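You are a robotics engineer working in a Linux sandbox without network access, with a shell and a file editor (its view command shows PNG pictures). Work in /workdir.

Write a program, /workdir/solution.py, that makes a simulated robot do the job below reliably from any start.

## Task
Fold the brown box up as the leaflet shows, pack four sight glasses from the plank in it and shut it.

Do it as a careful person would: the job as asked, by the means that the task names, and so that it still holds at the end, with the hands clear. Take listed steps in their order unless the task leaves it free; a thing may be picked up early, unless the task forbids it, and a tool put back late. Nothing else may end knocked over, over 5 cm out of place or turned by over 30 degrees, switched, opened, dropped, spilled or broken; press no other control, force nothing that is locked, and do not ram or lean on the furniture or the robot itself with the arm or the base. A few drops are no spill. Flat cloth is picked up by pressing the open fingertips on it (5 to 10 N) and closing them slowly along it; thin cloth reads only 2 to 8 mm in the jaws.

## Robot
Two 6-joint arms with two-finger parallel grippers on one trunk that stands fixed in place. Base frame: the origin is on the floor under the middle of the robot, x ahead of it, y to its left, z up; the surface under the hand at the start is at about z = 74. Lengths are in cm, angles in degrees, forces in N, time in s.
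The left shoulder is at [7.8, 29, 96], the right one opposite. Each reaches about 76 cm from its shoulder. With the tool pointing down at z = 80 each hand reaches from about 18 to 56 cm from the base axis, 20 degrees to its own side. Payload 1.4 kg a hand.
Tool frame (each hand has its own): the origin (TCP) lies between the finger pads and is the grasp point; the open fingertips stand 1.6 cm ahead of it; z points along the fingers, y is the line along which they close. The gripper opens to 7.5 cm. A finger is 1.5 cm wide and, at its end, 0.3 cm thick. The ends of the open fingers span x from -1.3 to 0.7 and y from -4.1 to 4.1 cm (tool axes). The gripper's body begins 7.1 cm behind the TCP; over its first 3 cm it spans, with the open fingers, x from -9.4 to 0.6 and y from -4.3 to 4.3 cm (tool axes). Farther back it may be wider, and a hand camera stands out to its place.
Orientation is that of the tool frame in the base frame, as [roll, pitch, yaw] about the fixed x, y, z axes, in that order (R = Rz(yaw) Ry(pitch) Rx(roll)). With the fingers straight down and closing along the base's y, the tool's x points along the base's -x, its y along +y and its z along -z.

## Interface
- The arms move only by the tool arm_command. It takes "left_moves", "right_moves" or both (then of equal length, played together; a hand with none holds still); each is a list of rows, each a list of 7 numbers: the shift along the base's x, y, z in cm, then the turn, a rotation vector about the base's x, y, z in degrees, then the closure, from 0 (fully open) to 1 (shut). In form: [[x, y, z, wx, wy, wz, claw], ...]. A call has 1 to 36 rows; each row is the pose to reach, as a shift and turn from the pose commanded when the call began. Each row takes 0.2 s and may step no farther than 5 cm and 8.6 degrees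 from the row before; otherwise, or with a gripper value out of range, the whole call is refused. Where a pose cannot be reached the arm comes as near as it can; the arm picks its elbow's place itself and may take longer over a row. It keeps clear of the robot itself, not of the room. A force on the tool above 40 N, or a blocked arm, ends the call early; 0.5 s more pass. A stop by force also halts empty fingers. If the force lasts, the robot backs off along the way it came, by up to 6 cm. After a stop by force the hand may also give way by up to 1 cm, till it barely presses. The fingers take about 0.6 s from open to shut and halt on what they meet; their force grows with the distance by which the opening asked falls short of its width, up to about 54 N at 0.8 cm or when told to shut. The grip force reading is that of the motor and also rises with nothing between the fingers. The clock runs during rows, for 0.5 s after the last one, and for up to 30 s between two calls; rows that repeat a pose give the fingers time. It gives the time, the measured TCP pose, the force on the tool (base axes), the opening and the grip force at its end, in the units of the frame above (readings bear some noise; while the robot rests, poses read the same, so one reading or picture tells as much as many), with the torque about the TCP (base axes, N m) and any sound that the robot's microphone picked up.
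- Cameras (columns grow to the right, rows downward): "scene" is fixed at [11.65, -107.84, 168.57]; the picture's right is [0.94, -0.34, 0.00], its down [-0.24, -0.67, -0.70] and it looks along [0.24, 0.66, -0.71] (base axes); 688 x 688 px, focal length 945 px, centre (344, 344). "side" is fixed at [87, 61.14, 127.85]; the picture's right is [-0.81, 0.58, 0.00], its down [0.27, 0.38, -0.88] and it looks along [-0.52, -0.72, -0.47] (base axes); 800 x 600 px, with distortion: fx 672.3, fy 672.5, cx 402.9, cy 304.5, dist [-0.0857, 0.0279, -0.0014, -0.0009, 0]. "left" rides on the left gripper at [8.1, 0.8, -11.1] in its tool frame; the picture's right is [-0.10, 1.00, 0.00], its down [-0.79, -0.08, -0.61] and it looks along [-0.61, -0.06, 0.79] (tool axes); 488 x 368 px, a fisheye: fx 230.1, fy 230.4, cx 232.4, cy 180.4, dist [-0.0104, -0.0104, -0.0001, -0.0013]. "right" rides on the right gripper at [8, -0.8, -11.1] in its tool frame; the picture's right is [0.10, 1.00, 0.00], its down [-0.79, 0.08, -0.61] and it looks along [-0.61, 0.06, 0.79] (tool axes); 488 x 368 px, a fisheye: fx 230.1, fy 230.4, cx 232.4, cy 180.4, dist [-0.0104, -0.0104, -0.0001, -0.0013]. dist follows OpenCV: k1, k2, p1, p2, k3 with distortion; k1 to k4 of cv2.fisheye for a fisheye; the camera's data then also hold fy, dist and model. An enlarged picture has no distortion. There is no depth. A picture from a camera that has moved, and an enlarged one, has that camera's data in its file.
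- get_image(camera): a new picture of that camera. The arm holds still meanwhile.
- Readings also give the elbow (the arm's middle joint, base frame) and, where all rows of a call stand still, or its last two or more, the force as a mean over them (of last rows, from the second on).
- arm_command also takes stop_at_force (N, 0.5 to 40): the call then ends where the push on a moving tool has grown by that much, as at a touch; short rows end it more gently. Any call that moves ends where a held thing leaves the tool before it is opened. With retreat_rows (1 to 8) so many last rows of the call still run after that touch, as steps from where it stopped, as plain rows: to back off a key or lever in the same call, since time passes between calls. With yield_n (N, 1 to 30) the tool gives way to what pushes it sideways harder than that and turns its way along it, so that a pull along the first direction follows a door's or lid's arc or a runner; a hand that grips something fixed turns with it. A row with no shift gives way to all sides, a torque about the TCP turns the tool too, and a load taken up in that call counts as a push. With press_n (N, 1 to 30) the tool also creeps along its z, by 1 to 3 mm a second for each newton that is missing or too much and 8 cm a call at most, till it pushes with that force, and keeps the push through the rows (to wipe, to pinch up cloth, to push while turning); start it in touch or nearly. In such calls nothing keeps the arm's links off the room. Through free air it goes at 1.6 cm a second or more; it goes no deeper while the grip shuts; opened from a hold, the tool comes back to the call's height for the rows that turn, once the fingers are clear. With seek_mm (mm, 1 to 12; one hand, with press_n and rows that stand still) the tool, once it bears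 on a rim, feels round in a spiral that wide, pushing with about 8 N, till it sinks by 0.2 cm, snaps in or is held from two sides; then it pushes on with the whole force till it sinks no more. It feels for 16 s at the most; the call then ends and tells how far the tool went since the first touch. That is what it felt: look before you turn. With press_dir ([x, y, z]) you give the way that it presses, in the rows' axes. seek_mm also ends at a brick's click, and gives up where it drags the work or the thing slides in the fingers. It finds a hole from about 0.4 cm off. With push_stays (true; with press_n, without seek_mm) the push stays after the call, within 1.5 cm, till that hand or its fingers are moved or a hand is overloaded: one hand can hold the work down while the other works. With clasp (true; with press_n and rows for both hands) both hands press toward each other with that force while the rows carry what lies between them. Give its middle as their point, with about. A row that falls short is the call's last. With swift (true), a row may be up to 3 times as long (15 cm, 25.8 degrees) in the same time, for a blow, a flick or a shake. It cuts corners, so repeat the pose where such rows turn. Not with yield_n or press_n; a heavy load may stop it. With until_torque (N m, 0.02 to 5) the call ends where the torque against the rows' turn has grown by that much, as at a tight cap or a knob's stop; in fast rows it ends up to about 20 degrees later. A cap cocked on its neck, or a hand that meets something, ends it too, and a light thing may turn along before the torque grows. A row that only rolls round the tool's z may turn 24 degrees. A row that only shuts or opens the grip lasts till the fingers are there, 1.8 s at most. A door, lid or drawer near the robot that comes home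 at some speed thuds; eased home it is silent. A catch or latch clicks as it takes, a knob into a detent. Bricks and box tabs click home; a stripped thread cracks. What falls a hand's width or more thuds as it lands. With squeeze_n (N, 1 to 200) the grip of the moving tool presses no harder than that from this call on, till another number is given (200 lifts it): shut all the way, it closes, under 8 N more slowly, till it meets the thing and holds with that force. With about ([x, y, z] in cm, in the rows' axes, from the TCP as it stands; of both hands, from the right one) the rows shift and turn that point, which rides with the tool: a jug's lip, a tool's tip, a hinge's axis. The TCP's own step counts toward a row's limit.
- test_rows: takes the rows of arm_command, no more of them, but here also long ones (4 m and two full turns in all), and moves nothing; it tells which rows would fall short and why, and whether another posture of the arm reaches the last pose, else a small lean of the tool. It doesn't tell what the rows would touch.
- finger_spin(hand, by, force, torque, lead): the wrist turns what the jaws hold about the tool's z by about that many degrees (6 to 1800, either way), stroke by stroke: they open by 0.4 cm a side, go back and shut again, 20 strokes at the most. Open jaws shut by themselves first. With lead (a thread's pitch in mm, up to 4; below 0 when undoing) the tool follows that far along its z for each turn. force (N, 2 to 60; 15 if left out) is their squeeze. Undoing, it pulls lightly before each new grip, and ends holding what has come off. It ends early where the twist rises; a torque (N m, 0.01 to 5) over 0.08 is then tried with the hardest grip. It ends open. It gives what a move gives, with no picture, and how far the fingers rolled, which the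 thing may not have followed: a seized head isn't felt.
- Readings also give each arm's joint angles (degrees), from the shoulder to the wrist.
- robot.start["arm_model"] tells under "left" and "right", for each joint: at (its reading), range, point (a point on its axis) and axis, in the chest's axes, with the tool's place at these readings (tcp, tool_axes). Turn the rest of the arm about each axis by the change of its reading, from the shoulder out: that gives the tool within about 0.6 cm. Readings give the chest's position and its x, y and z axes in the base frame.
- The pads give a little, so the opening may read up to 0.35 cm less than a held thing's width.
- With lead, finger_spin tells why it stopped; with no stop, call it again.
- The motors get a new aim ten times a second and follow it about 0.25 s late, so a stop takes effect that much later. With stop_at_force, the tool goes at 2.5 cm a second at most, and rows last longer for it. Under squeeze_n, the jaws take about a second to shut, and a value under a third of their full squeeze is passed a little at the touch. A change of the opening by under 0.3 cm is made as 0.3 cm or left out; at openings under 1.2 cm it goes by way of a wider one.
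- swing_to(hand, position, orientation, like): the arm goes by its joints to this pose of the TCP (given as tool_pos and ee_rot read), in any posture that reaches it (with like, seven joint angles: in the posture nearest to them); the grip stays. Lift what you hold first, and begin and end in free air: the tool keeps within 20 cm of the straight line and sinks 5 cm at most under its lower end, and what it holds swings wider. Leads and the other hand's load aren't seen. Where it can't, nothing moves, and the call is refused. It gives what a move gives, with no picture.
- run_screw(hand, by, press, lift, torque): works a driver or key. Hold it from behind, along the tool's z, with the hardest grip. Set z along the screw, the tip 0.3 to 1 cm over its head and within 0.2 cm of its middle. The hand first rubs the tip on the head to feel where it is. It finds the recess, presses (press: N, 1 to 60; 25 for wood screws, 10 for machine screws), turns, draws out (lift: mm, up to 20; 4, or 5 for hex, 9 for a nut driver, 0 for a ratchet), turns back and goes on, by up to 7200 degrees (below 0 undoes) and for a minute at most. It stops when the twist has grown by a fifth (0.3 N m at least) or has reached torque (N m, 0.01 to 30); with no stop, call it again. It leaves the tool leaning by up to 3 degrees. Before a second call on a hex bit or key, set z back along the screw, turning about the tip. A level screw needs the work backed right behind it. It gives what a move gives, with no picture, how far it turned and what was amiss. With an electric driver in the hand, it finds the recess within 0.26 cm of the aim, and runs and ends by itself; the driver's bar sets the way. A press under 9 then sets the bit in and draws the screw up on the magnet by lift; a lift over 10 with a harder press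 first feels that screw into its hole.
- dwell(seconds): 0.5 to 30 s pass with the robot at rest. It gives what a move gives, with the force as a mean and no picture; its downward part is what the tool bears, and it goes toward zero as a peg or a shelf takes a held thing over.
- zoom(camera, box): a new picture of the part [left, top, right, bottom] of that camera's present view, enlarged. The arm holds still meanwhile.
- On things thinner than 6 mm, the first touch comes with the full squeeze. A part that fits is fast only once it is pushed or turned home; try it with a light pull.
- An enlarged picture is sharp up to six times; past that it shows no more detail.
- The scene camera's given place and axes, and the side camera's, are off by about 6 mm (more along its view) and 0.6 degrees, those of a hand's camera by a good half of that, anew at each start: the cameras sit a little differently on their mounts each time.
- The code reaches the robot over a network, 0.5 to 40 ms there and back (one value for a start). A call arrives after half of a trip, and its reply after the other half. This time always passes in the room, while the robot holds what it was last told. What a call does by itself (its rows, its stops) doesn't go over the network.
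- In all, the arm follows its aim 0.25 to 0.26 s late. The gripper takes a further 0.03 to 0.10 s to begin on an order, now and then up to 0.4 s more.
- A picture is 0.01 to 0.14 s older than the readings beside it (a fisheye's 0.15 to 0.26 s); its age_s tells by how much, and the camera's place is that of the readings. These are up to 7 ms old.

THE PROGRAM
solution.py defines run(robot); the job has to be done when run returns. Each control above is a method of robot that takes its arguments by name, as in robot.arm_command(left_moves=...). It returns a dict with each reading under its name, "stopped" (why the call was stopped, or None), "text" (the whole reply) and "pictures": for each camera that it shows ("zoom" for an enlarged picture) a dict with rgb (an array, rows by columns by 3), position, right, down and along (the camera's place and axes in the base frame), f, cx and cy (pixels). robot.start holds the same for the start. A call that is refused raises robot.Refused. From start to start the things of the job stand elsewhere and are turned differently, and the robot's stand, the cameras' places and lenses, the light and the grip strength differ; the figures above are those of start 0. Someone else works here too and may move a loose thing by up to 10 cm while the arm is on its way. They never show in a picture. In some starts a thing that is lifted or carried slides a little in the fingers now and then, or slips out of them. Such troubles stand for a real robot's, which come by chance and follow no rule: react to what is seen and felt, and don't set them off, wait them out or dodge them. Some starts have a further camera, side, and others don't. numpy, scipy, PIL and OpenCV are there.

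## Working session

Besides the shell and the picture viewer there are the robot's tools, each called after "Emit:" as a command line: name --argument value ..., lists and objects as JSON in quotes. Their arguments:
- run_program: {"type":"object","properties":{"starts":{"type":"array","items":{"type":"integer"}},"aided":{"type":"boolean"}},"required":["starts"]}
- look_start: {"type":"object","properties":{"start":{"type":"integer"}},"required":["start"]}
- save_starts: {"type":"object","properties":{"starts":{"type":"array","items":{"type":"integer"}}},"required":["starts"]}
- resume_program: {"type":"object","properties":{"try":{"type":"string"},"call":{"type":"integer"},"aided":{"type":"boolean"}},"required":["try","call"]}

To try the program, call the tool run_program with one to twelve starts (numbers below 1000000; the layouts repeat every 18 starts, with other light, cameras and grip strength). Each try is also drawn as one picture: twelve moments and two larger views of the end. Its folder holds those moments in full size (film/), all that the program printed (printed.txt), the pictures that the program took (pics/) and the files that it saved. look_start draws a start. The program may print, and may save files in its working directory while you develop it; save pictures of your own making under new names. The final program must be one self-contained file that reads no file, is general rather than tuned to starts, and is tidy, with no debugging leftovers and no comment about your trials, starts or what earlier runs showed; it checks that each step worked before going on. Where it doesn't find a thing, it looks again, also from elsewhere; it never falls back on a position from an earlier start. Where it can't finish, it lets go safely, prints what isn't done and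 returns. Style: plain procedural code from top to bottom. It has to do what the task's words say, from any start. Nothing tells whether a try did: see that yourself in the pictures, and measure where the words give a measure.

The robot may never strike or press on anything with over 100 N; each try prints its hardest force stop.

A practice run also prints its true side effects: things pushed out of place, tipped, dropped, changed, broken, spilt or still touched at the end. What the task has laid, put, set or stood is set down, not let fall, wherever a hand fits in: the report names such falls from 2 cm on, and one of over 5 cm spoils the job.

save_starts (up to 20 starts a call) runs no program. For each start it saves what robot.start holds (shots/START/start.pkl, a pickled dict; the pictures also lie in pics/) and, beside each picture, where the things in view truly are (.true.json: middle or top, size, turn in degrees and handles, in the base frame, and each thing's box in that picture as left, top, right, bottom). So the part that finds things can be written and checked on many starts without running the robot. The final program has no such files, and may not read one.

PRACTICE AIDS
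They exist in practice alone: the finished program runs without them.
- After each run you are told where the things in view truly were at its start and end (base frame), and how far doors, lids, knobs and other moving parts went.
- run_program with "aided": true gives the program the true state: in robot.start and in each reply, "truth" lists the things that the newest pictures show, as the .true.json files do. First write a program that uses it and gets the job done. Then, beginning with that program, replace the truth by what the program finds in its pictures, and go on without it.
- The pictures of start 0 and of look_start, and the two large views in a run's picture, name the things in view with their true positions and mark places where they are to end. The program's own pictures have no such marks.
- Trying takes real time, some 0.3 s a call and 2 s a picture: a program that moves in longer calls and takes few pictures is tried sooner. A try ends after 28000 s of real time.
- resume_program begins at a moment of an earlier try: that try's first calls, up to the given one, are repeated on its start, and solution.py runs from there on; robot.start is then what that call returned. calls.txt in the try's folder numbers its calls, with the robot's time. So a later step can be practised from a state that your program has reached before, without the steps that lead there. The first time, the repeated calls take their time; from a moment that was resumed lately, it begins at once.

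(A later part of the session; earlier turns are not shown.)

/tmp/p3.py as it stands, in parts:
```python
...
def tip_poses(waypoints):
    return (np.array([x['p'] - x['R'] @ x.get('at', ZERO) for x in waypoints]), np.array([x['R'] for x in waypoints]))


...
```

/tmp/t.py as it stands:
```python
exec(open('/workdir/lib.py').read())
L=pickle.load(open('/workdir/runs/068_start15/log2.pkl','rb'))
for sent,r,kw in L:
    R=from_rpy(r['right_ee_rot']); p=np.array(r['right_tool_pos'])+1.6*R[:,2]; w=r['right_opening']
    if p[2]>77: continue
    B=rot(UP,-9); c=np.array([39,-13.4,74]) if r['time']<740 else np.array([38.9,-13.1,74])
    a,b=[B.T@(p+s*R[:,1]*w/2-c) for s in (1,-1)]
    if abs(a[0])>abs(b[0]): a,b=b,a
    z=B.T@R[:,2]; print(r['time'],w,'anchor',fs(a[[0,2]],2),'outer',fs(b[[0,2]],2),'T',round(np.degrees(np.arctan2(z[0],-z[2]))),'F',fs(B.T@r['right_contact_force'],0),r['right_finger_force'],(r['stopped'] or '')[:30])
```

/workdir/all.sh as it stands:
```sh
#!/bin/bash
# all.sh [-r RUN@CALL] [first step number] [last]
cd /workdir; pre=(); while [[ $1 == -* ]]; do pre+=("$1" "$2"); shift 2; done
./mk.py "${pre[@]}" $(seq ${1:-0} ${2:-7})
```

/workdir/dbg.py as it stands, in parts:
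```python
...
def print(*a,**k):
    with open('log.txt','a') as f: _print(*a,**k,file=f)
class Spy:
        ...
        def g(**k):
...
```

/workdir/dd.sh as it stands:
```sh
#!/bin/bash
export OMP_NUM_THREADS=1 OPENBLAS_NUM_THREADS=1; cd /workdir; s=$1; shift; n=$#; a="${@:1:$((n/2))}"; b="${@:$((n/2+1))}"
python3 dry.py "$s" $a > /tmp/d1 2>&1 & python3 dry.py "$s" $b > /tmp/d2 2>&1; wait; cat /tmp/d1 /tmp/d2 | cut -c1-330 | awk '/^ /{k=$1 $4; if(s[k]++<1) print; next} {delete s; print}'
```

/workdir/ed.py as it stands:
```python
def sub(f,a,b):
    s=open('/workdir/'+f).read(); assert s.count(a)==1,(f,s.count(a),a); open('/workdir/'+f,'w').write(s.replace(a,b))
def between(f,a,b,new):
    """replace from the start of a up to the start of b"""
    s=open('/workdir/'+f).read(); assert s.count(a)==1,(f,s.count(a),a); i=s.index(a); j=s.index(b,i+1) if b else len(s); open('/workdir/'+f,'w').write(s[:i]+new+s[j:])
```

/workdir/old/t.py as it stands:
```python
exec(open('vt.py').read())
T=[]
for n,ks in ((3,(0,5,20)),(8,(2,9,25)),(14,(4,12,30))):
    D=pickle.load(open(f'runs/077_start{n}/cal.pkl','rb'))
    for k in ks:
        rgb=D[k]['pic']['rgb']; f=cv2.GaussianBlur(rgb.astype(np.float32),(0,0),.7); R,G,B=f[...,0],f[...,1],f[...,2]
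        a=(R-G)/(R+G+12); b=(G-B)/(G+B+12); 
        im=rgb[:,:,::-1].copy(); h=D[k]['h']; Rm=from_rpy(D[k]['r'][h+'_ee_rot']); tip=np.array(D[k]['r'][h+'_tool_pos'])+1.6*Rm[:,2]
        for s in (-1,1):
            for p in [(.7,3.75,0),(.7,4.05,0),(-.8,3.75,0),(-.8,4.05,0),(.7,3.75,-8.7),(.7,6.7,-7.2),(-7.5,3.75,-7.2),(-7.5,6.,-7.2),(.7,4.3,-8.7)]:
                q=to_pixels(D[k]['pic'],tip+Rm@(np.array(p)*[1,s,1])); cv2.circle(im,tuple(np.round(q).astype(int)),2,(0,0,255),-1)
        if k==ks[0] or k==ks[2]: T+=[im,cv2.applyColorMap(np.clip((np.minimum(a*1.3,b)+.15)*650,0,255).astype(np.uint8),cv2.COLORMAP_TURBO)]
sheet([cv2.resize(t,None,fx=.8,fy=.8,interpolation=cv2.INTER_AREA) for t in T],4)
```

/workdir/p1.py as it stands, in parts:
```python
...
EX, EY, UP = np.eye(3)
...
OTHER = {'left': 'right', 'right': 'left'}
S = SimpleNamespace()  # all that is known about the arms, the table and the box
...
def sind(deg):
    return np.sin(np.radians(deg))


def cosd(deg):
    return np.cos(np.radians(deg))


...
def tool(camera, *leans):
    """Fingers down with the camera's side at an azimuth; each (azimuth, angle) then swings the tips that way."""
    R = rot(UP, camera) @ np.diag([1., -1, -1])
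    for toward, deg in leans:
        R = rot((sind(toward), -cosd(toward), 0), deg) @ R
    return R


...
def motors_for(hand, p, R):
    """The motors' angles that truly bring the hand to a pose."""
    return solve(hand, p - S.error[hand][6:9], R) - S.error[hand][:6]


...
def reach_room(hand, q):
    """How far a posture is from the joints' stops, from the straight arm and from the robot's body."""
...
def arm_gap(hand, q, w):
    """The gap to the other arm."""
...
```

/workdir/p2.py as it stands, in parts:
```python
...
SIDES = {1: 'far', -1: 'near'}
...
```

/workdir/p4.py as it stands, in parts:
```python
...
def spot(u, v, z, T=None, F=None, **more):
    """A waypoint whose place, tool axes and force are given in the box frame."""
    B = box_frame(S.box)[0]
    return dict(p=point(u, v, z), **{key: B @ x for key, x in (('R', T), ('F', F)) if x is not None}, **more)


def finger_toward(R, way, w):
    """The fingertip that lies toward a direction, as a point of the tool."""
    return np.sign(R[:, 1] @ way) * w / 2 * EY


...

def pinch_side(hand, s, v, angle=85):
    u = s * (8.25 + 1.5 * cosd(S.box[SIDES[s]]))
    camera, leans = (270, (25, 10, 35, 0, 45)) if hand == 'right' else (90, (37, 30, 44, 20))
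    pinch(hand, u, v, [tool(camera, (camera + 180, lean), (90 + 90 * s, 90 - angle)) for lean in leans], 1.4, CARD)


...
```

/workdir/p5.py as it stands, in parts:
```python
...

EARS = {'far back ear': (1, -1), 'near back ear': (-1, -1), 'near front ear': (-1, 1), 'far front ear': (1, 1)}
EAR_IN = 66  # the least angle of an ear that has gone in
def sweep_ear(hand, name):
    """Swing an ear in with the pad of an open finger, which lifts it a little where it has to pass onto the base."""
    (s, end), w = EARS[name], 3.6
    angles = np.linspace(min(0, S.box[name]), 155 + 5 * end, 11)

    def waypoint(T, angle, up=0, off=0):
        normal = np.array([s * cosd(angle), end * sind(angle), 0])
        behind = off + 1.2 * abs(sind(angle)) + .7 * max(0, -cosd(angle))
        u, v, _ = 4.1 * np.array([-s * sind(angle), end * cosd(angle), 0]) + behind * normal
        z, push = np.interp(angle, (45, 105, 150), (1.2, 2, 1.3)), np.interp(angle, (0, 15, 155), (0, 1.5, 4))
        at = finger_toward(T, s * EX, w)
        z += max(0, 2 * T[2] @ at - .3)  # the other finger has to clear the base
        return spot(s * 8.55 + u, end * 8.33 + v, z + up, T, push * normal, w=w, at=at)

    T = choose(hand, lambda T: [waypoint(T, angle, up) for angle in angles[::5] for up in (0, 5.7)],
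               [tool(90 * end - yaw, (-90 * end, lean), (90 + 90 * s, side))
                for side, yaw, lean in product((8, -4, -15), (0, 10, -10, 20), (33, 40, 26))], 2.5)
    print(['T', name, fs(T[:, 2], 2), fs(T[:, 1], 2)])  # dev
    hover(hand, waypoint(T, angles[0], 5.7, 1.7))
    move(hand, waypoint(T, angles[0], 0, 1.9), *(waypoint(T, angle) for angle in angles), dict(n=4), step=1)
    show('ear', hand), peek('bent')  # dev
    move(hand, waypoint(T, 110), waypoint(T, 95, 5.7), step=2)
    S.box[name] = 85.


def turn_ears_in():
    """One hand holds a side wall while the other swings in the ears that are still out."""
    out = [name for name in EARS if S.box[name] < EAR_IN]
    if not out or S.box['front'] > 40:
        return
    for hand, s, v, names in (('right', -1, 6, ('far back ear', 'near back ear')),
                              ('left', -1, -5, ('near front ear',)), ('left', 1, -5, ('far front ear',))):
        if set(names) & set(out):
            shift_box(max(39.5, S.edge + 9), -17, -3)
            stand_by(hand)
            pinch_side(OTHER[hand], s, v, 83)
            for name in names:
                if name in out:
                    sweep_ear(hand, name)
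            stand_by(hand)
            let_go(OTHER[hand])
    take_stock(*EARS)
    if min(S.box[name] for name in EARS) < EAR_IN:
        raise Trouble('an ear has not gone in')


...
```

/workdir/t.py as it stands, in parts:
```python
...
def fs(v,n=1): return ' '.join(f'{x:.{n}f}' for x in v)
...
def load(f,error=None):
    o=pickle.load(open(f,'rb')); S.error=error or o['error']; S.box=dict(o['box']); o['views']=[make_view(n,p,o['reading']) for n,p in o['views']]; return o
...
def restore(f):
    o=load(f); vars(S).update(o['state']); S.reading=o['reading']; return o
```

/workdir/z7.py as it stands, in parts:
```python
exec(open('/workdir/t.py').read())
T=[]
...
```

```bash
cd /workdir; cat dry_extra.py; cat > z8.py <<'E'
exec(open('/workdir/t.py').read())
import re
def rooms(name,hand='left'):
    (s, end), w = EARS[name], 3.6
    angles = np.linspace(0, 155 + 5 * end, 11)
    def waypoint(T, angle, up=0, off=0):
        normal = np.array([s * cosd(angle), end * sind(angle), 0])
        behind = off + 1.2 * abs(sind(angle)) + .7 * max(0, -cosd(angle))
        u, v, _ = 4.1 * np.array([-s * sind(angle), end * cosd(angle), 0]) + behind * normal
        z, push = np.interp(angle, (45, 105, 150), (1.2, 2, 1.3)), np.interp(angle, (0, 15, 155), (0, 1.5, 4))
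        at = finger_toward(T, s * EX, w); z += max(0, 2 * T[2] @ at - .3)
        return spot(s * 8.55 + u, end * 8.33 + v, z + up, T, push * normal, w=w, at=at)
    out={}
    for side, yaw, lean in product((8, -4, -15), (0, 10, -10, 20), (33, 40, 26)):
        T=tool(90 * end - yaw, (-90 * end, lean), (90 + 90 * s, side)); W=[waypoint(T, angle, up) for angle in angles[::5] for up in (0, 5.7)]+[waypoint(T,0,5.7,1.7)]
        q = motors_for(hand, *tip_poses(W)); r=reach_room(hand,q); g=arm_gap(hand,q,w); out[side,yaw,lean]=(r.min(),int(r.argmin()),g.min(),int(g.argmin()))
    return out
for run,n in ((32,569),(24,616),(18,None)):
    fs_=[f for f in sorted(glob.glob(f'runs/102_start{run}/look*.pkl')) if 'turn_ears' in pickle.load(open(f,'rb'))['where'] and 'pinch' in pickle.load(open(f,'rb'))['where']]
    f=[f for f in fs_ if n is None or int(f[-8:-4])==n][0 if n else 1]; restore(f)
    a=S.aim['right']; p=a['p']-6.6*UP; S.motors['right']=motors_for('right',p,a['R']); S.reading['right_opening']=.2
    print(run,f[-8:],fs([S.box[k] for k in ('x','y','psi')]))
    print(' '.join(f'{k}:{v[0]:.1f}@{v[1]}/{v[2]:.1f}@{v[3]}'.replace(' ','') for k,v in rooms('near front ear').items() if min(v[0],1.5*v[2])>0))
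E
python3 z8.py
```

```text
def glass_truth(*a): pass
def glass_near(hand,foot): return foot
def holds_glass(h): return True
def survey_glasses():
    G=sorted(map(np.array,{tuple(t['centre']) for f in glob.glob(f'shots/{n}/pics/*.true.json') for t in json.load(open(f))['things'] if t['name']=='sight glass'}),key=lambda g:norm(g-BASE['left']))
    k=S.k=getattr(S,'k',-1)%5+1 if getattr(S,'k',-1)>=0 and S.k<4 else 0
    watch('left', point(0, 6, 2), (110, 125, 140, 95), (65, 55), (36, 42)); park('left')
    return [point(*p,1.3) for p in PLACES[:k]],G[k:] or G[:1]
def skip():
    S.box.update({name: 90. for name in PANELS if 'ear' in name or name in ('far','near','front','top','inner')}); S.box.update(free_place(max(38,S.edge+11),-12,-8)); S.box.update({'far wing':95,'near wing':95,'tuck':55,'back':24}); stand_by('left'); stand_by('right')
def walls():
    S.box.update(near=80.,far=80.); S.box.update(free_place(max(42, S.edge + 10), -18, -6)); stand_by('left')
def probe():
    for a in (30,45,60,75,90,105):

        out.append(str(a)+':'+' '.join(fs(reach_room('right',motors_for('right',*tip_poses([spot(0,v,z,tool(a+90,(a,lean)),w=0.) for v,z in ((-35,10),(-33,2.2),(-27.5,2.2),(-23,10))]))),0)+',' for lean in (55,48,40)))
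32 0569.pkl 39.1 -15.1 -9.0

24 0616.pkl 38.9 -17.2 -4.0
(8,0,40):10.9@0/0.9@4 (8,10,33):9.2@0/0.0@4 (8,10,40):9.3@0/0.8@4 (8,-10,33):10.9@6/0.6@4 (8,-10,40):10.8@6/1.6@4 (-4,0,33):12.7@6/0.5@4 (-4,0,40):12.5@6/1.8@4 (-4,10,40):12.0@0/0.9@4 (-4,-10,33):12.7@6/0.5@4 (-4,-10,40):12.5@6/1.8@4 (-4,20,40):10.5@0/0.8@4 (-15,0,33):10.0@5/1.0@4 (-15,0,40):14.1@6/2.5@4 (-15,10,33):10.8@5/0.8@4 (-15,10,40):14.1@6/2.2@4 (-15,-10,33):9.3@5/1.9@4 (-15,-10,40):13.8@5/3.1@4 (-15,-10,26):2.6@5/1.1@4 (-15,20,33):11.9@5/0.2@4 (-15,20,40):13.0@0/1.2@4 (-15,20,26):6.5@5/0.1@4
18 0501.pkl 37.1 -17.7 -12.9
(-15,-10,40):14.7@5/0.9@5
```

```bash
cd /workdir; python3 - <<'E'
s=open('z8.py').read()
i=s.index('for run,n in')
s=s[:i]+'''
f='runs/102_start32/look0569.pkl'; restore(f); S.error={n:np.zeros(15) for n in S.error}; S.reading['right_opening']=.2
for x,y,psi in ((39.5,-15,-9),(39.5,-17,-3),(37,-17.7,-13),(35,-14,-22),(41,-20,2)):
  S.box.update(x=x,y=y,psi=psi)
  for s,name in ((-1,'near front ear'),(1,'far front ear')):
    o=[]
    for v,lean in ((-5,25),(-5,35),(-4.5,42),(-6,30)):
        a=spot(s*8.5,v,1.4,tool(270,(90,lean),(90+90*s,7))); q=S.motors['right']=motors_for('right',a['p'],a['R'])
        R=rooms(name); k=max(R,key=lambda k:min(R[k][0],1.5*R[k][2],2.5))
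        o.append(f'[{v},{lean} r{reach_room("right",q):.0f} {k}: {R[k][0]:.1f}/{R[k][2]:.1f}]')
    print(x,y,psi,name[:4],*o)
'''
open('z8.py','w').write(s)
E
python3 z8.py
```

```text
39.5 -15 -9 near [-5,25 r8 (-4, 0, 40): 14.4/1.8] [-5,35 r8 (8, 0, 40): 12.0/3.1] [-4.5,42 r8 (8, 0, 33): 11.8/2.5] [-6,30 r7 (8, 0, 40): 12.0/3.0]
39.5 -15 -9 far  [-5,25 r21 (8, 20, 40): 5.0/2.3] [-5,35 r22 (8, 20, 40): 5.0/3.9] [-4.5,42 r22 (8, 20, 40): 5.0/4.7] [-6,30 r21 (8, 20, 40): 5.0/4.0]
39.5 -17 -3 near [-5,25 r9 (-4, 0, 40): 12.3/1.8] [-5,35 r8 (8, 0, 40): 10.7/3.1] [-4.5,42 r8 (8, 0, 33): 10.7/2.5] [-6,30 r8 (8, 0, 40): 10.7/3.0]
39.5 -17 -3 far  [-5,25 r19 (8, 20, 40): 10.5/2.3] [-5,35 r19 (8, 0, 40): 6.7/3.1] [-4.5,42 r20 (8, 0, 40): 6.7/3.9] [-6,30 r19 (8, 0, 40): 6.7/3.0]
37 -17.7 -13 near [-5,25 r5 (-4, 0, 40): 13.2/1.8] [-5,35 r4 (8, 0, 40): 10.5/3.1] [-4.5,42 r4 (8, 0, 33): 10.1/2.5] [-6,30 r4 (8, 0, 40): 10.5/3.0]
37 -17.7 -13 far  [-5,25 r23 (-4, 0, 40): 10.6/1.8] [-5,35 r23 (-4, 0, 33): 8.0/2.3] [-4.5,42 r23 (-4, 0, 33): 8.0/3.1] [-6,30 r23 (-4, 0, 33): 8.0/2.4]
35 -14 -22 near [-5,25 r2 (-4, 0, 40): 12.7/1.8] [-5,35 r1 (8, 0, 40): 10.2/3.1] [-4.5,42 r1 (8, 0, 33): 9.5/2.5] [-6,30 r1 (8, 0, 40): 10.2/3.0]
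35 -14 -22 far  [-5,25 r19 (-4, 0, 40): 8.9/1.8] [-5,35 r18 (-4, 0, 33): 7.6/2.3] [-4.5,42 r18 (-4, 0, 33): 7.6/3.1] [-6,30 r18 (-4, 0, 33): 7.6/2.4]
41 -20 2 near [-5,25 r10 (-4, 0, 40): 12.0/1.8] [-5,35 r10 (8, 0, 40): 10.5/3.1] [-4.5,42 r10 (8, 0, 33): 10.6/2.5] [-6,30 r10 (8, 0, 40): 10.5/3.0]
41 -20 2 far  [-5,25 r15 (8, 20, 40): 8.1/2.3] [-5,35 r15 (8, 0, 40): 3.5/3.1] [-4.5,42 r14 (8, 0, 40): 3.5/3.9] [-6,30 r15 (8, 0, 40): 3.5/3.0]
```

```bash
cd /workdir; python3 - <<'E'
from ed import *
sub('p4.py','''def pinch_side(hand, s, v, angle=85):
    u = s * (8.25 + 1.5 * cosd(S.box[SIDES[s]]))
    camera, leans = (270, (25, 10, 35, 0, 45)) if hand == 'right' else (90, (37, 30, 44, 20))
''','''def pinch_side(hand, s, v, angle=85, leans=(25, 10, 35, 0, 45)):
    u, camera = s * (8.25 + 1.5 * cosd(S.box[SIDES[s]])), 270 if hand == 'right' else 90
''')
sub('p5.py',"pinch_side(OTHER[hand], s, v, 83)","pinch_side(OTHER[hand], s, v, 83, (36, 29, 42, 20))")
sub('p5.py',"(33, 40, 26))], 2.5)","(33, 40, 26))], 3)")
sub('p5.py',"    print(['T', name, fs(T[:, 2], 2), fs(T[:, 1], 2)])  # dev\n","    print(['T', name[:8], fs(T[2, 1:], 2)])  # dev\n")
E
time ./dd.sh "walls();turn_ears_in();make_front();fold_lid_flaps();bend_back_wall()" 0 5 7 4 14 9 10 11 12 13
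```

```text
0 edge 20.0 42 -18 -16 | 38 -19 -8 | 38 -14 -5 | far wing 11.9 [ 46.  -6.   0. -37.  34.] [-1.  0.  0.] near wing 6.3 [ 48.   1.   0. -45.  46.] [ 1.  -0.3  0. ] tuck 13.5 [45. -9.  0. -2. 27.] [-0.7  0.7 -0. ] 38 -12 -8 | 38 -12 -8 |
      l 0.7 6.9 turn_ears_in:47 sweep_ear:27 q -33 73 28 67 -38 -68
5 edge 14.0 38 -15 -21 | 38 -15 -21 | 38 -12 -20 | far wing 11.0 [ 41.   2.   0. -23.  36.] [-1.  0.  0.] near wing 6.6 [40.  2.  0.  0. 25.] [-0.9  0.4 -0. ] tuck 9.5 [ 40. -12.   0.  -5.  33.] [-0.7  0.7 -0. ] 38 -12 -18 | 38 -12 -18 |
      l -0.0 5.1 turn_ears_in:47 sweep_ear:27 q -34 73 26 70 -31 -76
7 edge 15.5 42 -19 -6 | 40 -19 -3 | 40 -14 -5 | far wing 8.3 [ 43. -10.   0. -43.  42.] [-1.  0.  0.] near wing 5.0 [42. -3.  0. -7. 23.] [-0.9  0.4 -0. ] tuck 10.4 [ 42. -10.   0.  -3.  27.] [-0.7  0.7 -0. ] 38 -12 -8 | 38 -12 -8 |
4 edge 24.5 41 -25 -6 | 41 -25 -6 | 40 -16 -5 | far wing 3.4 [ 40. -14.   0. -44.  51.] [-1.   0.3  0. ] near wing 5.4 [ 47. -12.   0. -21.  27.] [-0.9  0.4 -0. ] tuck 14.3 [ 48. -11.   0.  -1.  23.] [-0.7  0.7 -0. ] 38 -16 -3 | 38 -16 -3 |
14 edge 15.0 41 -18 -6 | 41 -18 -6 | 40 -14 -5 | far wing 10.7 [ 42.  -0.   0. -29.  37.] [-1.  0.  0.] near wing 6.3 [42.  1.  0. -3. 26.] [-0.9  0.4 -0. ] tuck 10.3 [41. -8.  0. -3. 27.] [-0.7  0.7 -0. ] 38 -12 -8 | 38 -12 -8 |
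      l 0.8 7.0 turn_ears_in:47 sweep_ear:27 q -31 73 28 66 -38 -78
9 edge 20.5 42 -21 -1 | 40 -21 -3 | 40 -14 -5 | far wing 8.7 [ 46. -11.   0. -40.  40.] [-1.  0.  0.] near wing 6.7 [ 47.  -6.   0. -13.  26.] [-0.9  0.4 -0. ] tuck 13.5 [45. -9.  0. -2. 27.] [-0.7  0.7 -0. ] 38 -13 -8 | 38 -13 -8 |
10 edge 24.0 42 -19 -6 | 40 -19 -3 | 40 -14 -5 | far wing 11.1 [ 46.  -9.   0. -42.  36.] [-1.  0.  0.] near wing 7.3 [ 49.  -7.   0. -15.  27.] [-0.9  0.4 -0. ] tuck 14.2 [ 47. -11.   0.  -2.  24.] [-0.7  0.7 -0. ] 38 -12 -8 | 38 -12 -8 |
11 edge 20.0 42 -21 -6 | 40 -20 -8 | 40 -14 -5 | far wing 8.7 [ 45. -11.   0. -41.  40.] [-1.  0.  0.] near wing 6.7 [ 47.  -6.   0. -13.  26.] [-0.9  0.4 -0. ] tuck 13.5 [45. -9.  0. -2. 27.] [-0.7  0.7 -0. ] 38 -12 -8 | 38 -12 -8 |
12 edge 25.0 42 -22 -1 | 40 -22 -3 | 40 -14 -5 | far wing 8.0 [ 47. -11.   0. -40.  42.] [-1.  0.  0.] near wing 7.0 [ 49.  -9.   0. -17.  26.] [-0.9  0.4 -0. ] tuck 14.3 [ 49. -10.   0.  -3.  24.] [-0.7  0.7 -0. ] 38 -13 -3 | 38 -13 -3 |
      r 1.1 9.0 turn_ears_in:47 sweep_ear:27 q -25 7 136 42 34 117
13 edge 30.5 42 -21 -6 | 40 -21 -3 | 40 -14 -5 | far wing 8.7 [ 45. -11.   0. -41.  40.] [-1.  0.  0.] near wing 6.7 [ 49.  -9.   0. -18.  26.] [-0.9  0.4 -0. ] tuck 14.3 [ 49. -10.   0.  -3.  24.] [-0.7  0.7 -0. ] 42 -12 -8 | 42 -12 -8 |
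real	1m8.925s
user	1m55.353s
sys	0m18.572s
```

```bash
cd /workdir; python3 - <<'E'
from ed import *
sub('p5.py',"[waypoint(T, angle, up) for angle in angles[::5] for up in (0, 5.7)]","[waypoint(T, angle, up, 1.5 * (angle <= 0)) for angle in angles[::5] for up in (0, 5.7)]")
E
./dd.sh "walls();turn_ears_in();skip();pack_glasses();S.box['lid']=0;shut_lid()" 0 5 14 12; ./all.sh; mkdir -p old/v13; cp p?.py old/v13
```

```text
0 edge 20.0 42 -18 -16 | 38 -19 -8 | 38 -12 -8 | 38 -12 -8 | 38 -12 -8 | 38 -12 -8 |
5 edge 14.0 38 -15 -21 | 38 -15 -21 | 38 -12 -18 | 38 -12 -18 | 38 -12 -18 | 38 -12 -18 |
14 edge 15.0 41 -18 -6 | 41 -18 -6 | 38 -12 -8 | 38 -12 -8 | 38 -12 -8 | 38 -12 -8 |
12 edge 25.0 42 -22 -1 | 40 -22 -3 | 38 -13 -3 | 38 -13 -3 | 38 -13 -3 | 38 -13 -3 |
```

Emit:
run_program --starts '[36,38,40,41,42,43,45,46,47,48,49,50]' --aided true

```text
start 36: the program ran to its end; ended at 951 s after 665 calls; force stops 1, the hardest at 41 N; side effects: sg box inner is still touched; picture: runs/103_start36/film.png
truly, at the start (base frame, cm): brown box middle [38.5, -18.0, 74.1], turned 163.0 degrees; sight glass middle [34.0, 21.6, 75.8], turned 170.0 degrees; brown box inside top [38.5, -18.2, 74.3], turned 163.0 degrees; sight glass middle [34.0, 13.6, 75.8], turned 130.0 degrees; sight glass middle [33.9, 29.6, 75.8], turned -150.0 degrees; sight glass middle [34.0, 5.6, 75.8], turned 90.0 degrees; plank middle [34.0, 17.6, 74.4], turned 0.0 degrees; brown box right side middle [28.7, -14.9, 74.1], turned to 0.0 degrees (shut 90.0, open 0.0); brown box right front ear middle [32.0, -4.4, 74.1], turned to -0.0 degrees (shut 90.0, open 0.0); brown box front wall middle [41.8, -7.7, 74.1], turned to -0.0 degrees (shut 90.0, open 0.0); brown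 box right back ear middle [25.5, -25.2, 74.1], turned to 0.0 degrees (shut 90.0, open 0.0); brown box wall top middle [42.5, -5.3, 74.1], turned to -0.0 degrees (shut 90.0, open 0.0); brown box back wall middle [35.3, -28.3, 74.1], turned to -0.0 degrees (shut 90.0, open 0.0); brown box inner wall middle [43.3, -3.0, 74.1], turned to 0.0 degrees (shut 90.0, open 0.0); brown box left side middle [48.4, -21.1, 74.1], turned to 0.0 degrees (shut 90.0, open 0.0); brown box left front ear middle [51.7, -10.6, 74.1], turned to -0.0 degrees (shut 90.0, open 0.0)
truly, at the end (base frame, cm): brown box middle [38.0, -12.9, 74.1], turned 175.0 degrees; sight glass middle [34.0, 21.6, 75.8], turned 170.0 degrees; brown box inside top [38.0, -13.1, 74.3], turned 175.0 degrees; sight glass middle [34.0, 13.6, 75.8], turned 130.0 degrees; sight glass middle [33.9, 29.6, 75.8], turned -150.0 degrees; sight glass middle [34.1, 5.5, 75.8], turned 89.0 degrees; brown box right front ear middle [33.0, -3.8, 76.6], turned to 82.5 degrees (shut 90.0, open 0.0); brown box inner wall middle [38.7, -3.8, 78.7], turned to 66.6 degrees (shut 90.0, open 0.0); brown box wall top middle [38.9, -1.6, 77.9], turned to 48.4 degrees (shut 90.0, open 0.0); brown box front wall middle [38.8, -2.9, 75.8], turned to 51.2 degrees (shut 90.0, open 0.0); brown box left side middle [46.4, -13.6, 76.3], turned to 81.9 degrees (shut 90.0, open 0.0); brown box left back ear middle [43.3, -21.8, 76.6], turned to 86.6 degrees (shut 90.0, open 0.0); brown box right side middle [29.6, -12.2, 76.3], turned to 84.3 degrees (shut 90.0, open 0.0); brown box left front ear middle [44.4, -5.1, 76.7], turned to 91.1 degrees (shut 90.0, open 0.0); brown box back wall middle [37.1, -23.7, 74.3], turned to 3.1 degrees (shut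 90.0, open 0.0); brown box right back ear middle [31.4, -20.8, 76.5], turned to 89.3 degrees (shut 90.0, open 0.0)
truly, parts that move: brown box right side turns from 90 (shut) to 0 (open) degrees: 0 at the start, 0 to 144.1 on the way, 84.3 at the end; brown box right front ear turns from 90 (shut) to 0 (open) degrees: -0 at the start, -16.9 to 166.8 on the way, 82.5 at the end; brown box front wall turns from 90 (shut) to 0 (open) degrees: -0 at the start, -0.1 to 92.7 on the way, 51.2 at the end; brown box right back ear turns from 90 (shut) to 0 (open) degrees: 0 at the start, -17.1 to 168.4 on the way, 89.3 at the end; brown box wall top turns from 90 (shut) to 0 (open) degrees: -0 at the start, -0 to 98.1 on the way, 48.4 at the end; brown box back wall turns from 90 (shut) to 0 (open) degrees: -0 at the start, -1.1 to 17.5 on the way, 3.1 at the end; brown box inner wall turns from 90 (shut) to 0 (open) degrees: 0 at the start, -2.1 to 111.5 on the way, 66.6 at the end; brown box left side turns from 90 (shut) to 0 (open) degrees: 0 at the start, 0 to 136.8 on the way, 81.9 at the end
TROUBLE gave up

start 38: the program ran to its end; ended at 1182 s after 852 calls; force stops 1, the hardest at 44 N; side effects: none; picture: runs/103_start38/film.png
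truly, at the start (base frame, cm): brown box middle [44.3, -15.9, 74.1], turned -171.0 degrees; sight glass middle [32.2, 11.9, 75.8], turned -4.0 degrees; brown box inside top [44.3, -16.1, 74.3], turned -171.0 degrees; sight glass middle [48.2, 10.9, 75.8], turned 76.0 degrees; sight glass middle [40.2, 11.4, 75.8], turned 36.0 degrees; sight glass middle [56.2, 10.3, 75.8], turned 116.0 degrees; brown box right front ear middle [32.3, -6.7, 74.1], turned to -0.0 degrees (shut 90.0, open 0.0); brown box right side middle [34.1, -17.6, 74.1], turned to 0.0 degrees (shut 90.0, open 0.0); brown box front wall middle [42.5, -5.2, 74.1], turned to -0.0 degrees (shut 90.0, open 0.0); brown box wall top middle [42.1, -2.8, 74.1], turned to -0.0 degrees (shut 90.0, open 0.0); brown box inner wall middle [41.7, -0.4, 74.1], turned to 0.0 degrees (shut 90.0, open 0.0); brown box right back ear middle [35.8, -28.2, 74.1], turned to 0.0 degrees (shut 90.0, open 0.0); brown box back wall middle [46.0, -26.6, 74.1], turned to -0.0 degrees (shut 90.0, open 0.0); plank middle [44.2, 11.1, 74.4], turned -94.0 degrees; brown box left front ear middle [52.7, -3.4, 74.1], turned to -0.0 degrees (shut 90.0, open 0.0); brown box left side middle [54.5, -14.3, 74.1], turned to 0.0 degrees (shut 90.0, open 0.0)
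truly, at the end (base frame, cm): brown box middle [37.9, -11.0, 74.1], turned 169.0 degrees; sight glass middle [56.2, 10.3, 75.8], turned 116.0 degrees; brown box back wall middle [36.2, -19.6, 76.3], turned to 87.3 degrees (shut 90.0, open 0.0); plank middle [44.2, 11.1, 74.4], turned -94.0 degrees; brown box lid middle [37.8, -11.7, 78.1], turned to 95.1 degrees (shut 90.0, open 0.0); brown box wall top middle [39.6, -2.8, 78.5], turned to 83.6 degrees (shut 90.0, open 0.0); brown box front wall middle [39.6, -2.5, 76.3], turned to 89.3 degrees (shut 90.0, open 0.0); brown box right lid wing middle [30.5, -10.0, 76.5], turned to 97.1 degrees (shut 90.0, open 0.0); brown box inner wall middle [39.5, -3.2, 76.4], turned to 95.4 degrees (shut 90.0, open 0.0); brown box right side middle [29.9, -9.4, 76.3], turned to 89.6 degrees (shut 90.0, open 0.0); brown box left lid wing middle [45.2, -13.0, 76.5], turned to 94.9 degrees (shut 90.0, open 0.0); brown box left side middle [45.9, -12.6, 76.3], turned to 89.6 degrees (shut 90.0, open 0.0); duster middle [64.8, 21.9, 76.0], its own corners [[53.0, 22.4, 74.1], [65.1, 27.8, 74.1], [76.0, 13.9, 76.5], [72.8, 23.3, 75.8]], 21% lying open; white plug middle [54.6, -51.5, 74.6], turned -90.0 degrees; white plug middle [54.6, -54.5, 74.6], turned -90.0 degrees; red plug middle [54.8, -57.5, 74.6], turned -90.0 degrees
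truly, parts that move: brown box right front ear turns from 90 (shut) to 0 (open) degrees: -0 at the start, -6.9 to 166.8 on the way, 89.5 at the end; brown box right side turns from 90 (shut) to 0 (open) degrees: 0 at the start, 0 to 137.7 on the way, 89.6 at the end; brown box front wall turns from 90 (shut) to 0 (open) degrees: -0 at the start, -0.1 to 91.4 on the way, 89.3 at the end; brown box wall top turns from 90 (shut) to 0 (open) degrees: -0 at the start, -0.1 to 90.7 on the way, 83.6 at the end; brown box inner wall turns from 90 (shut) to 0 (open) degrees: 0 at the start, 0 to 112.2 on the way, 95.4 at the end; brown box right back ear turns from 90 (shut) to 0 (open) degrees: 0 at the start, -7.2 to 166.7 on the way, 89.4 at the end; brown box back wall turns from 90 (shut) to 0 (open) degrees: -0 at the start, -2.1 to 90.6 on the way, 87.3 at the end; brown box left front ear turns from 90 (shut) to 0 (open) degrees: -0 at the start, -6.1 to 170.9 on the way, 89.5 at the end

start 40: the program ran to its end; ended at 1498 s after 1108 calls; force stops 0; side effects: none; picture: runs/103_start40/film.png
truly, at the start (base frame, cm): brown box middle [43.4, -29.4, 74.1], turned -161.0 degrees; sight glass middle [48.7, -0.7, 75.8], turned 79.0 degrees; brown box inside top [43.4, -29.6, 74.3], turned -161.0 degrees; sight glass middle [32.7, -0.4, 75.8], turned -1.0 degrees; sight glass middle [40.7, -0.6, 75.8], turned 39.0 degrees; sight glass middle [56.7, -0.9, 75.8], turned 119.0 degrees; brown box front wall middle [39.8, -19.2, 74.1], turned to -0.0 degrees (shut 90.0, open 0.0); brown box right front ear middle [30.0, -22.4, 74.1], turned to -0.0 degrees (shut 90.0, open 0.0); brown box wall top middle [39.0, -16.8, 74.1], turned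 to -0.0 degrees (shut 90.0, open 0.0); brown box right side middle [33.6, -32.8, 74.1], turned to 0.0 degrees (shut 90.0, open 0.0); brown box inner wall middle [38.2, -14.5, 74.1], turned to 0.0 degrees (shut 90.0, open 0.0); brown box left front ear middle [49.4, -15.6, 74.1], turned to -0.0 degrees (shut 90.0, open 0.0); brown box left side middle [53.1, -26.0, 74.1], turned to 0.0 degrees (shut 90.0, open 0.0); brown box right back ear middle [37.2, -42.9, 74.1], turned to 0.0 degrees (shut 90.0, open 0.0); brown box back wall middle [46.9, -39.6, 74.1], turned to -0.0 degrees (shut 90.0, open 0.0); brown box left back ear middle [56.6, -36.2, 74.1], turned to 0.0 degrees (shut 90.0, open 0.0)
truly, at the end (base frame, cm): brown box middle [37.7, -15.8, 74.1], turned 177.0 degrees; brown box back wall middle [37.2, -24.5, 76.3], turned to 87.3 degrees (shut 90.0, open 0.0); brown box wall top middle [38.2, -7.4, 78.5], turned to 82.5 degrees (shut 90.0, open 0.0); brown box lid middle [37.7, -16.5, 78.1], turned to 95.1 degrees (shut 90.0, open 0.0); plank middle [44.8, 0.4, 74.4], turned -94.0 degrees; brown box right lid wing middle [30.2, -15.8, 76.5], turned to 96.5 degrees (shut 90.0, open 0.0); brown box right side middle [29.5, -15.3, 76.3], turned to 89.6 degrees (shut 90.0, open 0.0); brown box right front ear middle [32.7, -7.1, 76.3], turned to 89.5 degrees (shut 90.0, open 0.0); brown box front wall middle [38.2, -7.1, 76.3], turned to 89.4 degrees (shut 90.0, open 0.0); brown box inner wall middle [38.2, -7.8, 76.4], turned to 97.1 degrees (shut 90.0, open 0.0); brown box left side middle [45.9, -16.3, 76.3], turned to 89.6 degrees (shut 90.0, open 0.0); duster middle [64.8, 11.9, 76.0], its own corners [[53.0, 12.4, 74.1], [65.1, 17.8, 74.1], [76.0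, 3.9, 76.5], [72.8, 13.3, 75.8]], 21% lying open; white plug middle [54.6, -61.5, 74.6], turned -90.0 degrees
truly, parts that move: brown box front wall turns from 90 (shut) to 0 (open) degrees: -0 at the start, -0.1 to 91.2 on the way, 89.4 at the end; brown box right front ear turns from 90 (shut) to 0 (open) degrees: -0 at the start, -4.3 to 167.3 on the way, 89.5 at the end; brown box wall top turns from 90 (shut) to 0 (open) degrees: -0 at the start, -0.1 to 98.5 on the way, 82.5 at the end; brown box right side turns from 90 (shut) to 0 (open) degrees: 0 at the start, 0 to 137.6 on the way, 89.6 at the end; brown box inner wall turns from 90 (shut) to 0 (open) degrees: 0 at the start, 0 to 110.8 on the way, 97.1 at the end; brown box left front ear turns from 90 (shut) to 0 (open) degrees: -0 at the start, -0.5 to 172 on the way, 89.5 at the end; brown box left side turns from 90 (shut) to 0 (open) degrees: 0 at the start, 0 to 134.4 on the way, 89.6 at the end; brown box right back ear turns from 90 (shut) to 0 (open) degrees: 0 at the start, -4.7 to 165.9 on the way, 89.3 at the end
TROUBLE gave up

start 41: the program ran to its end; ended at 1218 s after 921 calls; force stops 13, the hardest at 50 N; side effects: none; picture: runs/103_start41/film.png
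truly, at the start (base frame, cm): brown box middle [34.1, -11.3, 74.1], turned 148.0 degrees; sight glass middle [38.9, 15.9, 75.8], turned 80.0 degrees; brown box inside top [34.1, -11.4, 74.3], turned 148.0 degrees; sight glass middle [22.9, 15.8, 75.8], turned 0.0 degrees; sight glass middle [30.9, 15.9, 75.8], turned 40.0 degrees; sight glass middle [46.9, 16.0, 75.8], turned 120.0 degrees; plank middle [34.9, 15.9, 74.4], turned -90.0 degrees; brown box right side middle [25.4, -5.9, 74.1], turned to 0.0 degrees (shut 90.0, open 0.0); brown box right front ear middle [31.1, 3.5, 74.1], turned to -0.0 degrees (shut 90.0, open 0.0); brown box right back ear middle [19.7, -15.1, 74.1], turned to 0.0 degrees (shut 90.0, open 0.0); brown box front wall middle [39.8, -2.1, 74.1], turned to -0.0 degrees (shut 90.0, open 0.0); brown box back wall middle [28.5, -20.5, 74.1], turned to -0.0 degrees (shut 90.0, open 0.0); brown box wall top middle [41.1, 0.0, 74.1], turned to -0.0 degrees (shut 90.0, open 0.0); brown box inner wall middle [42.4, 2.1, 74.1], turned to 0.0 degrees (shut 90.0, open 0.0); brown box left side middle [42.9, -16.7, 74.1], turned to 0.0 degrees (shut 90.0, open 0.0); duster middle [54.8, 31.9, 76.0], its own corners [[43.0, 32.4, 74.1], [55.1, 37.8, 74.1], [66.0, 23.9, 76.5], [62.8, 33.3, 75.8]], 21% lying open
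truly, at the end (base frame, cm): brown box middle [40.8, -13.3, 74.1], turned 157.0 degrees; sight glass middle [38.9, 15.9, 75.8], turned 80.0 degrees; brown box inside top [40.7, -13.5, 74.3], turned 157.0 degrees; sight glass middle [22.9, 15.8, 75.8], turned 0.0 degrees; sight glass middle [30.9, 15.9, 75.8], turned 40.0 degrees; sight glass middle [46.9, 16.0, 75.8], turned 120.0 degrees; brown box left front ear middle [49.2, -7.7, 76.5], turned to 88.3 degrees (shut 90.0, open 0.0); brown box right front ear middle [38.8, -3.2, 76.7], turned to 84.8 degrees (shut 90.0, open 0.0); brown box inner wall middle [44.9, -3.6, 79.5], turned to 27.2 degrees (shut 90.0, open 0.0); brown box right side middle [33.0, -10.0, 76.3], turned to 81.1 degrees (shut 90.0, open 0.0); brown box wall top middle [45.4, -2.4, 77.4], turned to 55.1 degrees (shut 90.0, open 0.0); brown box left side middle [48.5, -16.5, 76.3], turned to 86.1 degrees (shut 90.0, open 0.0); brown box front wall middle [44.8, -3.8, 75.6], turned to 42.2 degrees (shut 90.0, open 0.0); brown box right back ear middle [31.9, -18.9, 76.6], turned to 82.8 degrees (shut 90.0, open 0.0); brown box left back ear middle [42.9, -23.3, 76.5], turned to 87.3 degrees (shut 90.0, open 0.0); brown box back wall middle [36.6, -23.3, 74.3], turned to 3.3 degrees (shut 90.0, open 0.0)
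truly, parts that move: brown box right side turns from 90 (shut) to 0 (open) degrees: 0 at the start, 0 to 137.5 on the way, 81.1 at the end; brown box right front ear turns from 90 (shut) to 0 (open) degrees: -0 at the start, -6.4 to 157.7 on the way, 84.8 at the end; brown box right back ear turns from 90 (shut) to 0 (open) degrees: 0 at the start, -7.2 to 159.9 on the way, 82.8 at the end; brown box front wall turns from 90 (shut) to 0 (open) degrees: -0 at the start, -0 to 92.7 on the way, 42.2 at the end; brown box back wall turns from 90 (shut) to 0 (open) degrees: -0 at the start, -5.3 to 18.2 on the way, 3.3 at the end; brown box wall top turns from 90 (shut) to 0 (open) degrees: -0 at the start, -0 to 96.6 on the way, 55.1 at the end; brown box inner wall turns from 90 (shut) to 0 (open) degrees: 0 at the start, -2.8 to 55.1 on the way, 27.2 at the end; brown box left side turns from 90 (shut) to 0 (open) degrees: 0 at the start, 0 to 144.9 on the way, 86.1 at the end
TROUBLE gave up

start 42: the program ran to its end; ended at 1135 s after 831 calls; force stops 11, the hardest at 52 N; side effects: sg box inner is still touched; picture: runs/103_start42/film.png
truly, at the start (base frame, cm): brown box middle [45.3, -13.4, 74.1], turned -148.0 degrees; sight glass middle [47.6, 14.6, 75.8], turned 76.0 degrees; brown box inside top [45.4, -13.5, 74.3], turned -148.0 degrees; sight glass middle [39.6, 15.2, 75.8], turned 36.0 degrees; sight glass middle [55.6, 14.0, 75.8], turned 116.0 degrees; sight glass middle [31.7, 15.8, 75.8], turned -4.0 degrees; brown box right front ear middle [30.7, -9.6, 74.1], turned to -0.0 degrees (shut 90.0, open 0.0); brown box front wall middle [39.5, -4.2, 74.1], turned to -0.0 degrees (shut 90.0, open 0.0); brown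 box wall top middle [38.2, -2.1, 74.1], turned to -0.0 degrees (shut 90.0, open 0.0); brown box right side middle [36.6, -18.9, 74.1], turned to 0.0 degrees (shut 90.0, open 0.0); brown box inner wall middle [36.9, 0.0, 74.1], turned to 0.0 degrees (shut 90.0, open 0.0); plank middle [43.6, 14.9, 74.4], turned -94.0 degrees; brown box left front ear middle [48.1, 1.5, 74.1], turned to -0.0 degrees (shut 90.0, open 0.0); brown box right back ear middle [42.4, -28.0, 74.1], turned to 0.0 degrees (shut 90.0, open 0.0); brown box left side middle [54.0, -7.9, 74.1], turned to 0.0 degrees (shut 90.0, open 0.0); brown box back wall middle [51.1, -22.5, 74.1], turned to -0.0 degrees (shut 90.0, open 0.0)
truly, at the end (base frame, cm): brown box middle [39.5, -15.6, 74.1], turned 175.0 degrees; sight glass middle [47.6, 14.6, 75.8], turned 76.0 degrees; brown box inside top [39.5, -15.8, 74.3], turned 175.0 degrees; sight glass middle [39.6, 15.2, 75.8], turned 36.0 degrees; sight glass middle [55.6, 14.0, 75.8], turned 116.0 degrees; sight glass middle [31.7, 15.8, 75.8], turned -4.0 degrees; brown box right front ear middle [34.3, -6.8, 76.8], turned to 89.2 degrees (shut 90.0, open 0.0); brown box inner wall middle [40.2, -7.7, 79.8], turned to 3.6 degrees (shut 90.0, open 0.0); brown box wall top middle [40.3, -5.7, 78.4], turned to 74.0 degrees (shut 90.0, open 0.0); brown box left back ear middle [45.1, -24.6, 76.8], turned to 87.6 degrees (shut 90.0, open 0.0); brown box front wall middle [40.3, -6.2, 76.2], turned to 68.3 degrees (shut 90.0, open 0.0); brown box left side middle [48.1, -16.4, 76.3], turned to 76.6 degrees (shut 90.0, open 0.0); brown box right side middle [30.9, -14.9, 76.3], turned to 78.0 degrees (shut 90.0, open 0.0); brown box left front ear middle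 [46.2, -7.9, 76.9], turned to 91.0 degrees (shut 90.0, open 0.0); brown box back wall middle [38.6, -26.4, 74.2], turned to 2.4 degrees (shut 90.0, open 0.0); brown box right back ear middle [32.6, -23.5, 76.7], turned to 88.2 degrees (shut 90.0, open 0.0)
truly, parts that move: brown box right front ear turns from 90 (shut) to 0 (open) degrees: -0 at the start, -5.7 to 165.9 on the way, 89.2 at the end; brown box front wall turns from 90 (shut) to 0 (open) degrees: -0 at the start, -0.1 to 92.7 on the way, 68.3 at the end; brown box wall top turns from 90 (shut) to 0 (open) degrees: -0 at the start, -0.4 to 95.1 on the way, 74 at the end; brown box right side turns from 90 (shut) to 0 (open) degrees: 0 at the start, 0 to 138.9 on the way, 78 at the end; brown box inner wall turns from 90 (shut) to 0 (open) degrees: 0 at the start, -1.6 to 9.7 on the way, 3.6 at the end; brown box left front ear turns from 90 (shut) to 0 (open) degrees: -0 at the start, -5 to 170.4 on the way, 91 at the end; brown box right back ear turns from 90 (shut) to 0 (open) degrees: 0 at the start, -6.1 to 166.8 on the way, 88.2 at the end; brown box left side turns from 90 (shut) to 0 (open) degrees: 0 at the start, 0 to 138.6 on the way, 76.6 at the end
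TROUBLE gave up

start 43: the program ran to its end; ended at 1412 s after 1057 calls; force stops 3, the hardest at 45 N; side effects: none; picture: runs/103_start43/film.png
truly, at the start (base frame, cm): brown box middle [33.7, -23.3, 74.1], turned 150.0 degrees; sight glass middle [45.6, 5.4, 75.8], turned 116.0 degrees; brown box inside top [33.6, -23.5, 74.3], turned 150.0 degrees; sight glass middle [29.6, 6.7, 75.8], turned 36.0 degrees; sight glass middle [21.6, 7.3, 75.8], turned -4.0 degrees; sight glass middle [37.6, 6.1, 75.8], turned 76.0 degrees; brown box back wall middle [28.3, -32.7, 74.1], turned to -0.0 degrees (shut 90.0, open 0.0); brown box right side middle [24.7, -18.2, 74.1], turned to 0.0 degrees (shut 90.0, open 0.0); brown box right back ear middle [19.4, -27.5, 74.1], turned to 0.0 degrees (shut 90.0, open 0.0); brown box left side middle [42.6, -28.5, 74.1], turned to 0.0 degrees (shut 90.0, open 0.0); brown box front wall middle [39.1, -13.9, 74.1], turned to -0.0 degrees (shut 90.0, open 0.0); brown box left back ear middle [37.2, -37.8, 74.1], turned to 0.0 degrees (shut 90.0, open 0.0); brown box right front ear middle [30.3, -8.6, 74.1], turned to -0.0 degrees (shut 90.0, open 0.0); brown box wall top middle [40.3, -11.8, 74.1], turned to -0.0 degrees (shut 90.0, open 0.0); brown box left front ear middle [48.1, -18.9, 74.1], turned to -0.0 degrees (shut 90.0, open 0.0); brown box inner wall middle [41.6, -9.7, 74.1], turned to 0.0 degrees (shut 90.0, open 0.0)
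truly, at the end (base frame, cm): brown box middle [36.7, -12.4, 74.1], turned 171.0 degrees; sight glass middle [40.2, -16.5, 75.3], turned 36.0 degrees; brown box inside top [36.7, -12.6, 74.3], turned 171.0 degrees; sight glass middle [33.4, -8.2, 75.3], turned 101.0 degrees; sight glass middle [41.0, -10.7, 75.3], turned 59.0 degrees; sight glass middle [21.7, 7.3, 75.8], turned -4.0 degrees; brown box lid flap middle [32.2, -39.9, 84.4], turned to 51.4 degrees (shut 90.0, open 0.0); brown box right lid wing middle [26.1, -30.5, 81.0], turned to 96.0 degrees (shut 90.0, open 0.0); brown box lid middle [33.5, -32.2, 79.4], turned to -1.1 degrees (shut 90.0, open 0.0); brown box left lid wing middle [41.0, -33.0, 81.0], turned to 95.1 degrees (shut 90.0, open 0.0); brown box right back ear middle [29.7, -19.8, 76.3], turned to 88.8 degrees (shut 90.0, open 0.0); brown box back wall middle [35.0, -22.9, 75.1], turned to 25.4 degrees (shut 90.0, open 0.0); brown box left back ear middle [41.0, -21.8, 76.3], turned to 85.5 degrees (shut 90.0, open 0.0); brown box right side middle [28.6, -11.1, 76.3], turned to 88.7 degrees (shut 90.0, open 0.0); brown box left side middle [44.8, -13.8, 76.3], turned to 89.0 degrees (shut 90.0, open 0.0); brown box wall top middle [38.1, -4.2, 78.5], turned to 84.5 degrees (shut 90.0, open 0.0)
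truly, parts that move: brown box back wall turns from 90 (shut) to 0 (open) degrees: -0 at the start, -4.2 to 78.5 on the way, 25.4 at the end; brown box right side turns from 90 (shut) to 0 (open) degrees: 0 at the start, 0 to 138 on the way, 88.7 at the end; brown box right back ear turns from 90 (shut) to 0 (open) degrees: 0 at the start, -8.3 to 168.2 on the way, 88.8 at the end; brown box left side turns from 90 (shut) to 0 (open) degrees: 0 at the start, 0 to 142.9 on the way, 89 at the end; brown box front wall turns from 90 (shut) to 0 (open) degrees: -0 at the start, -0 to 90.9 on the way, 89.3 at the end; brown box left back ear turns from 90 (shut) to 0 (open) degrees: 0 at the start, -19.5 to 163.1 on the way, 85.5 at the end; brown box right front ear turns from 90 (shut) to 0 (open) degrees: -0 at the start, -7.5 to 161.1 on the way, 89.5 at the end; brown box wall top turns from 90 (shut) to 0 (open) degrees: -0 at the start, -0.1 to 96.3 on the way, 84.5 at the end
TROUBLE gave up

start 45: the program ran to its end; ended at 1544 s after 1131 calls; force stops 2, the hardest at 40 N; side effects: none; picture: runs/103_start45/film.png
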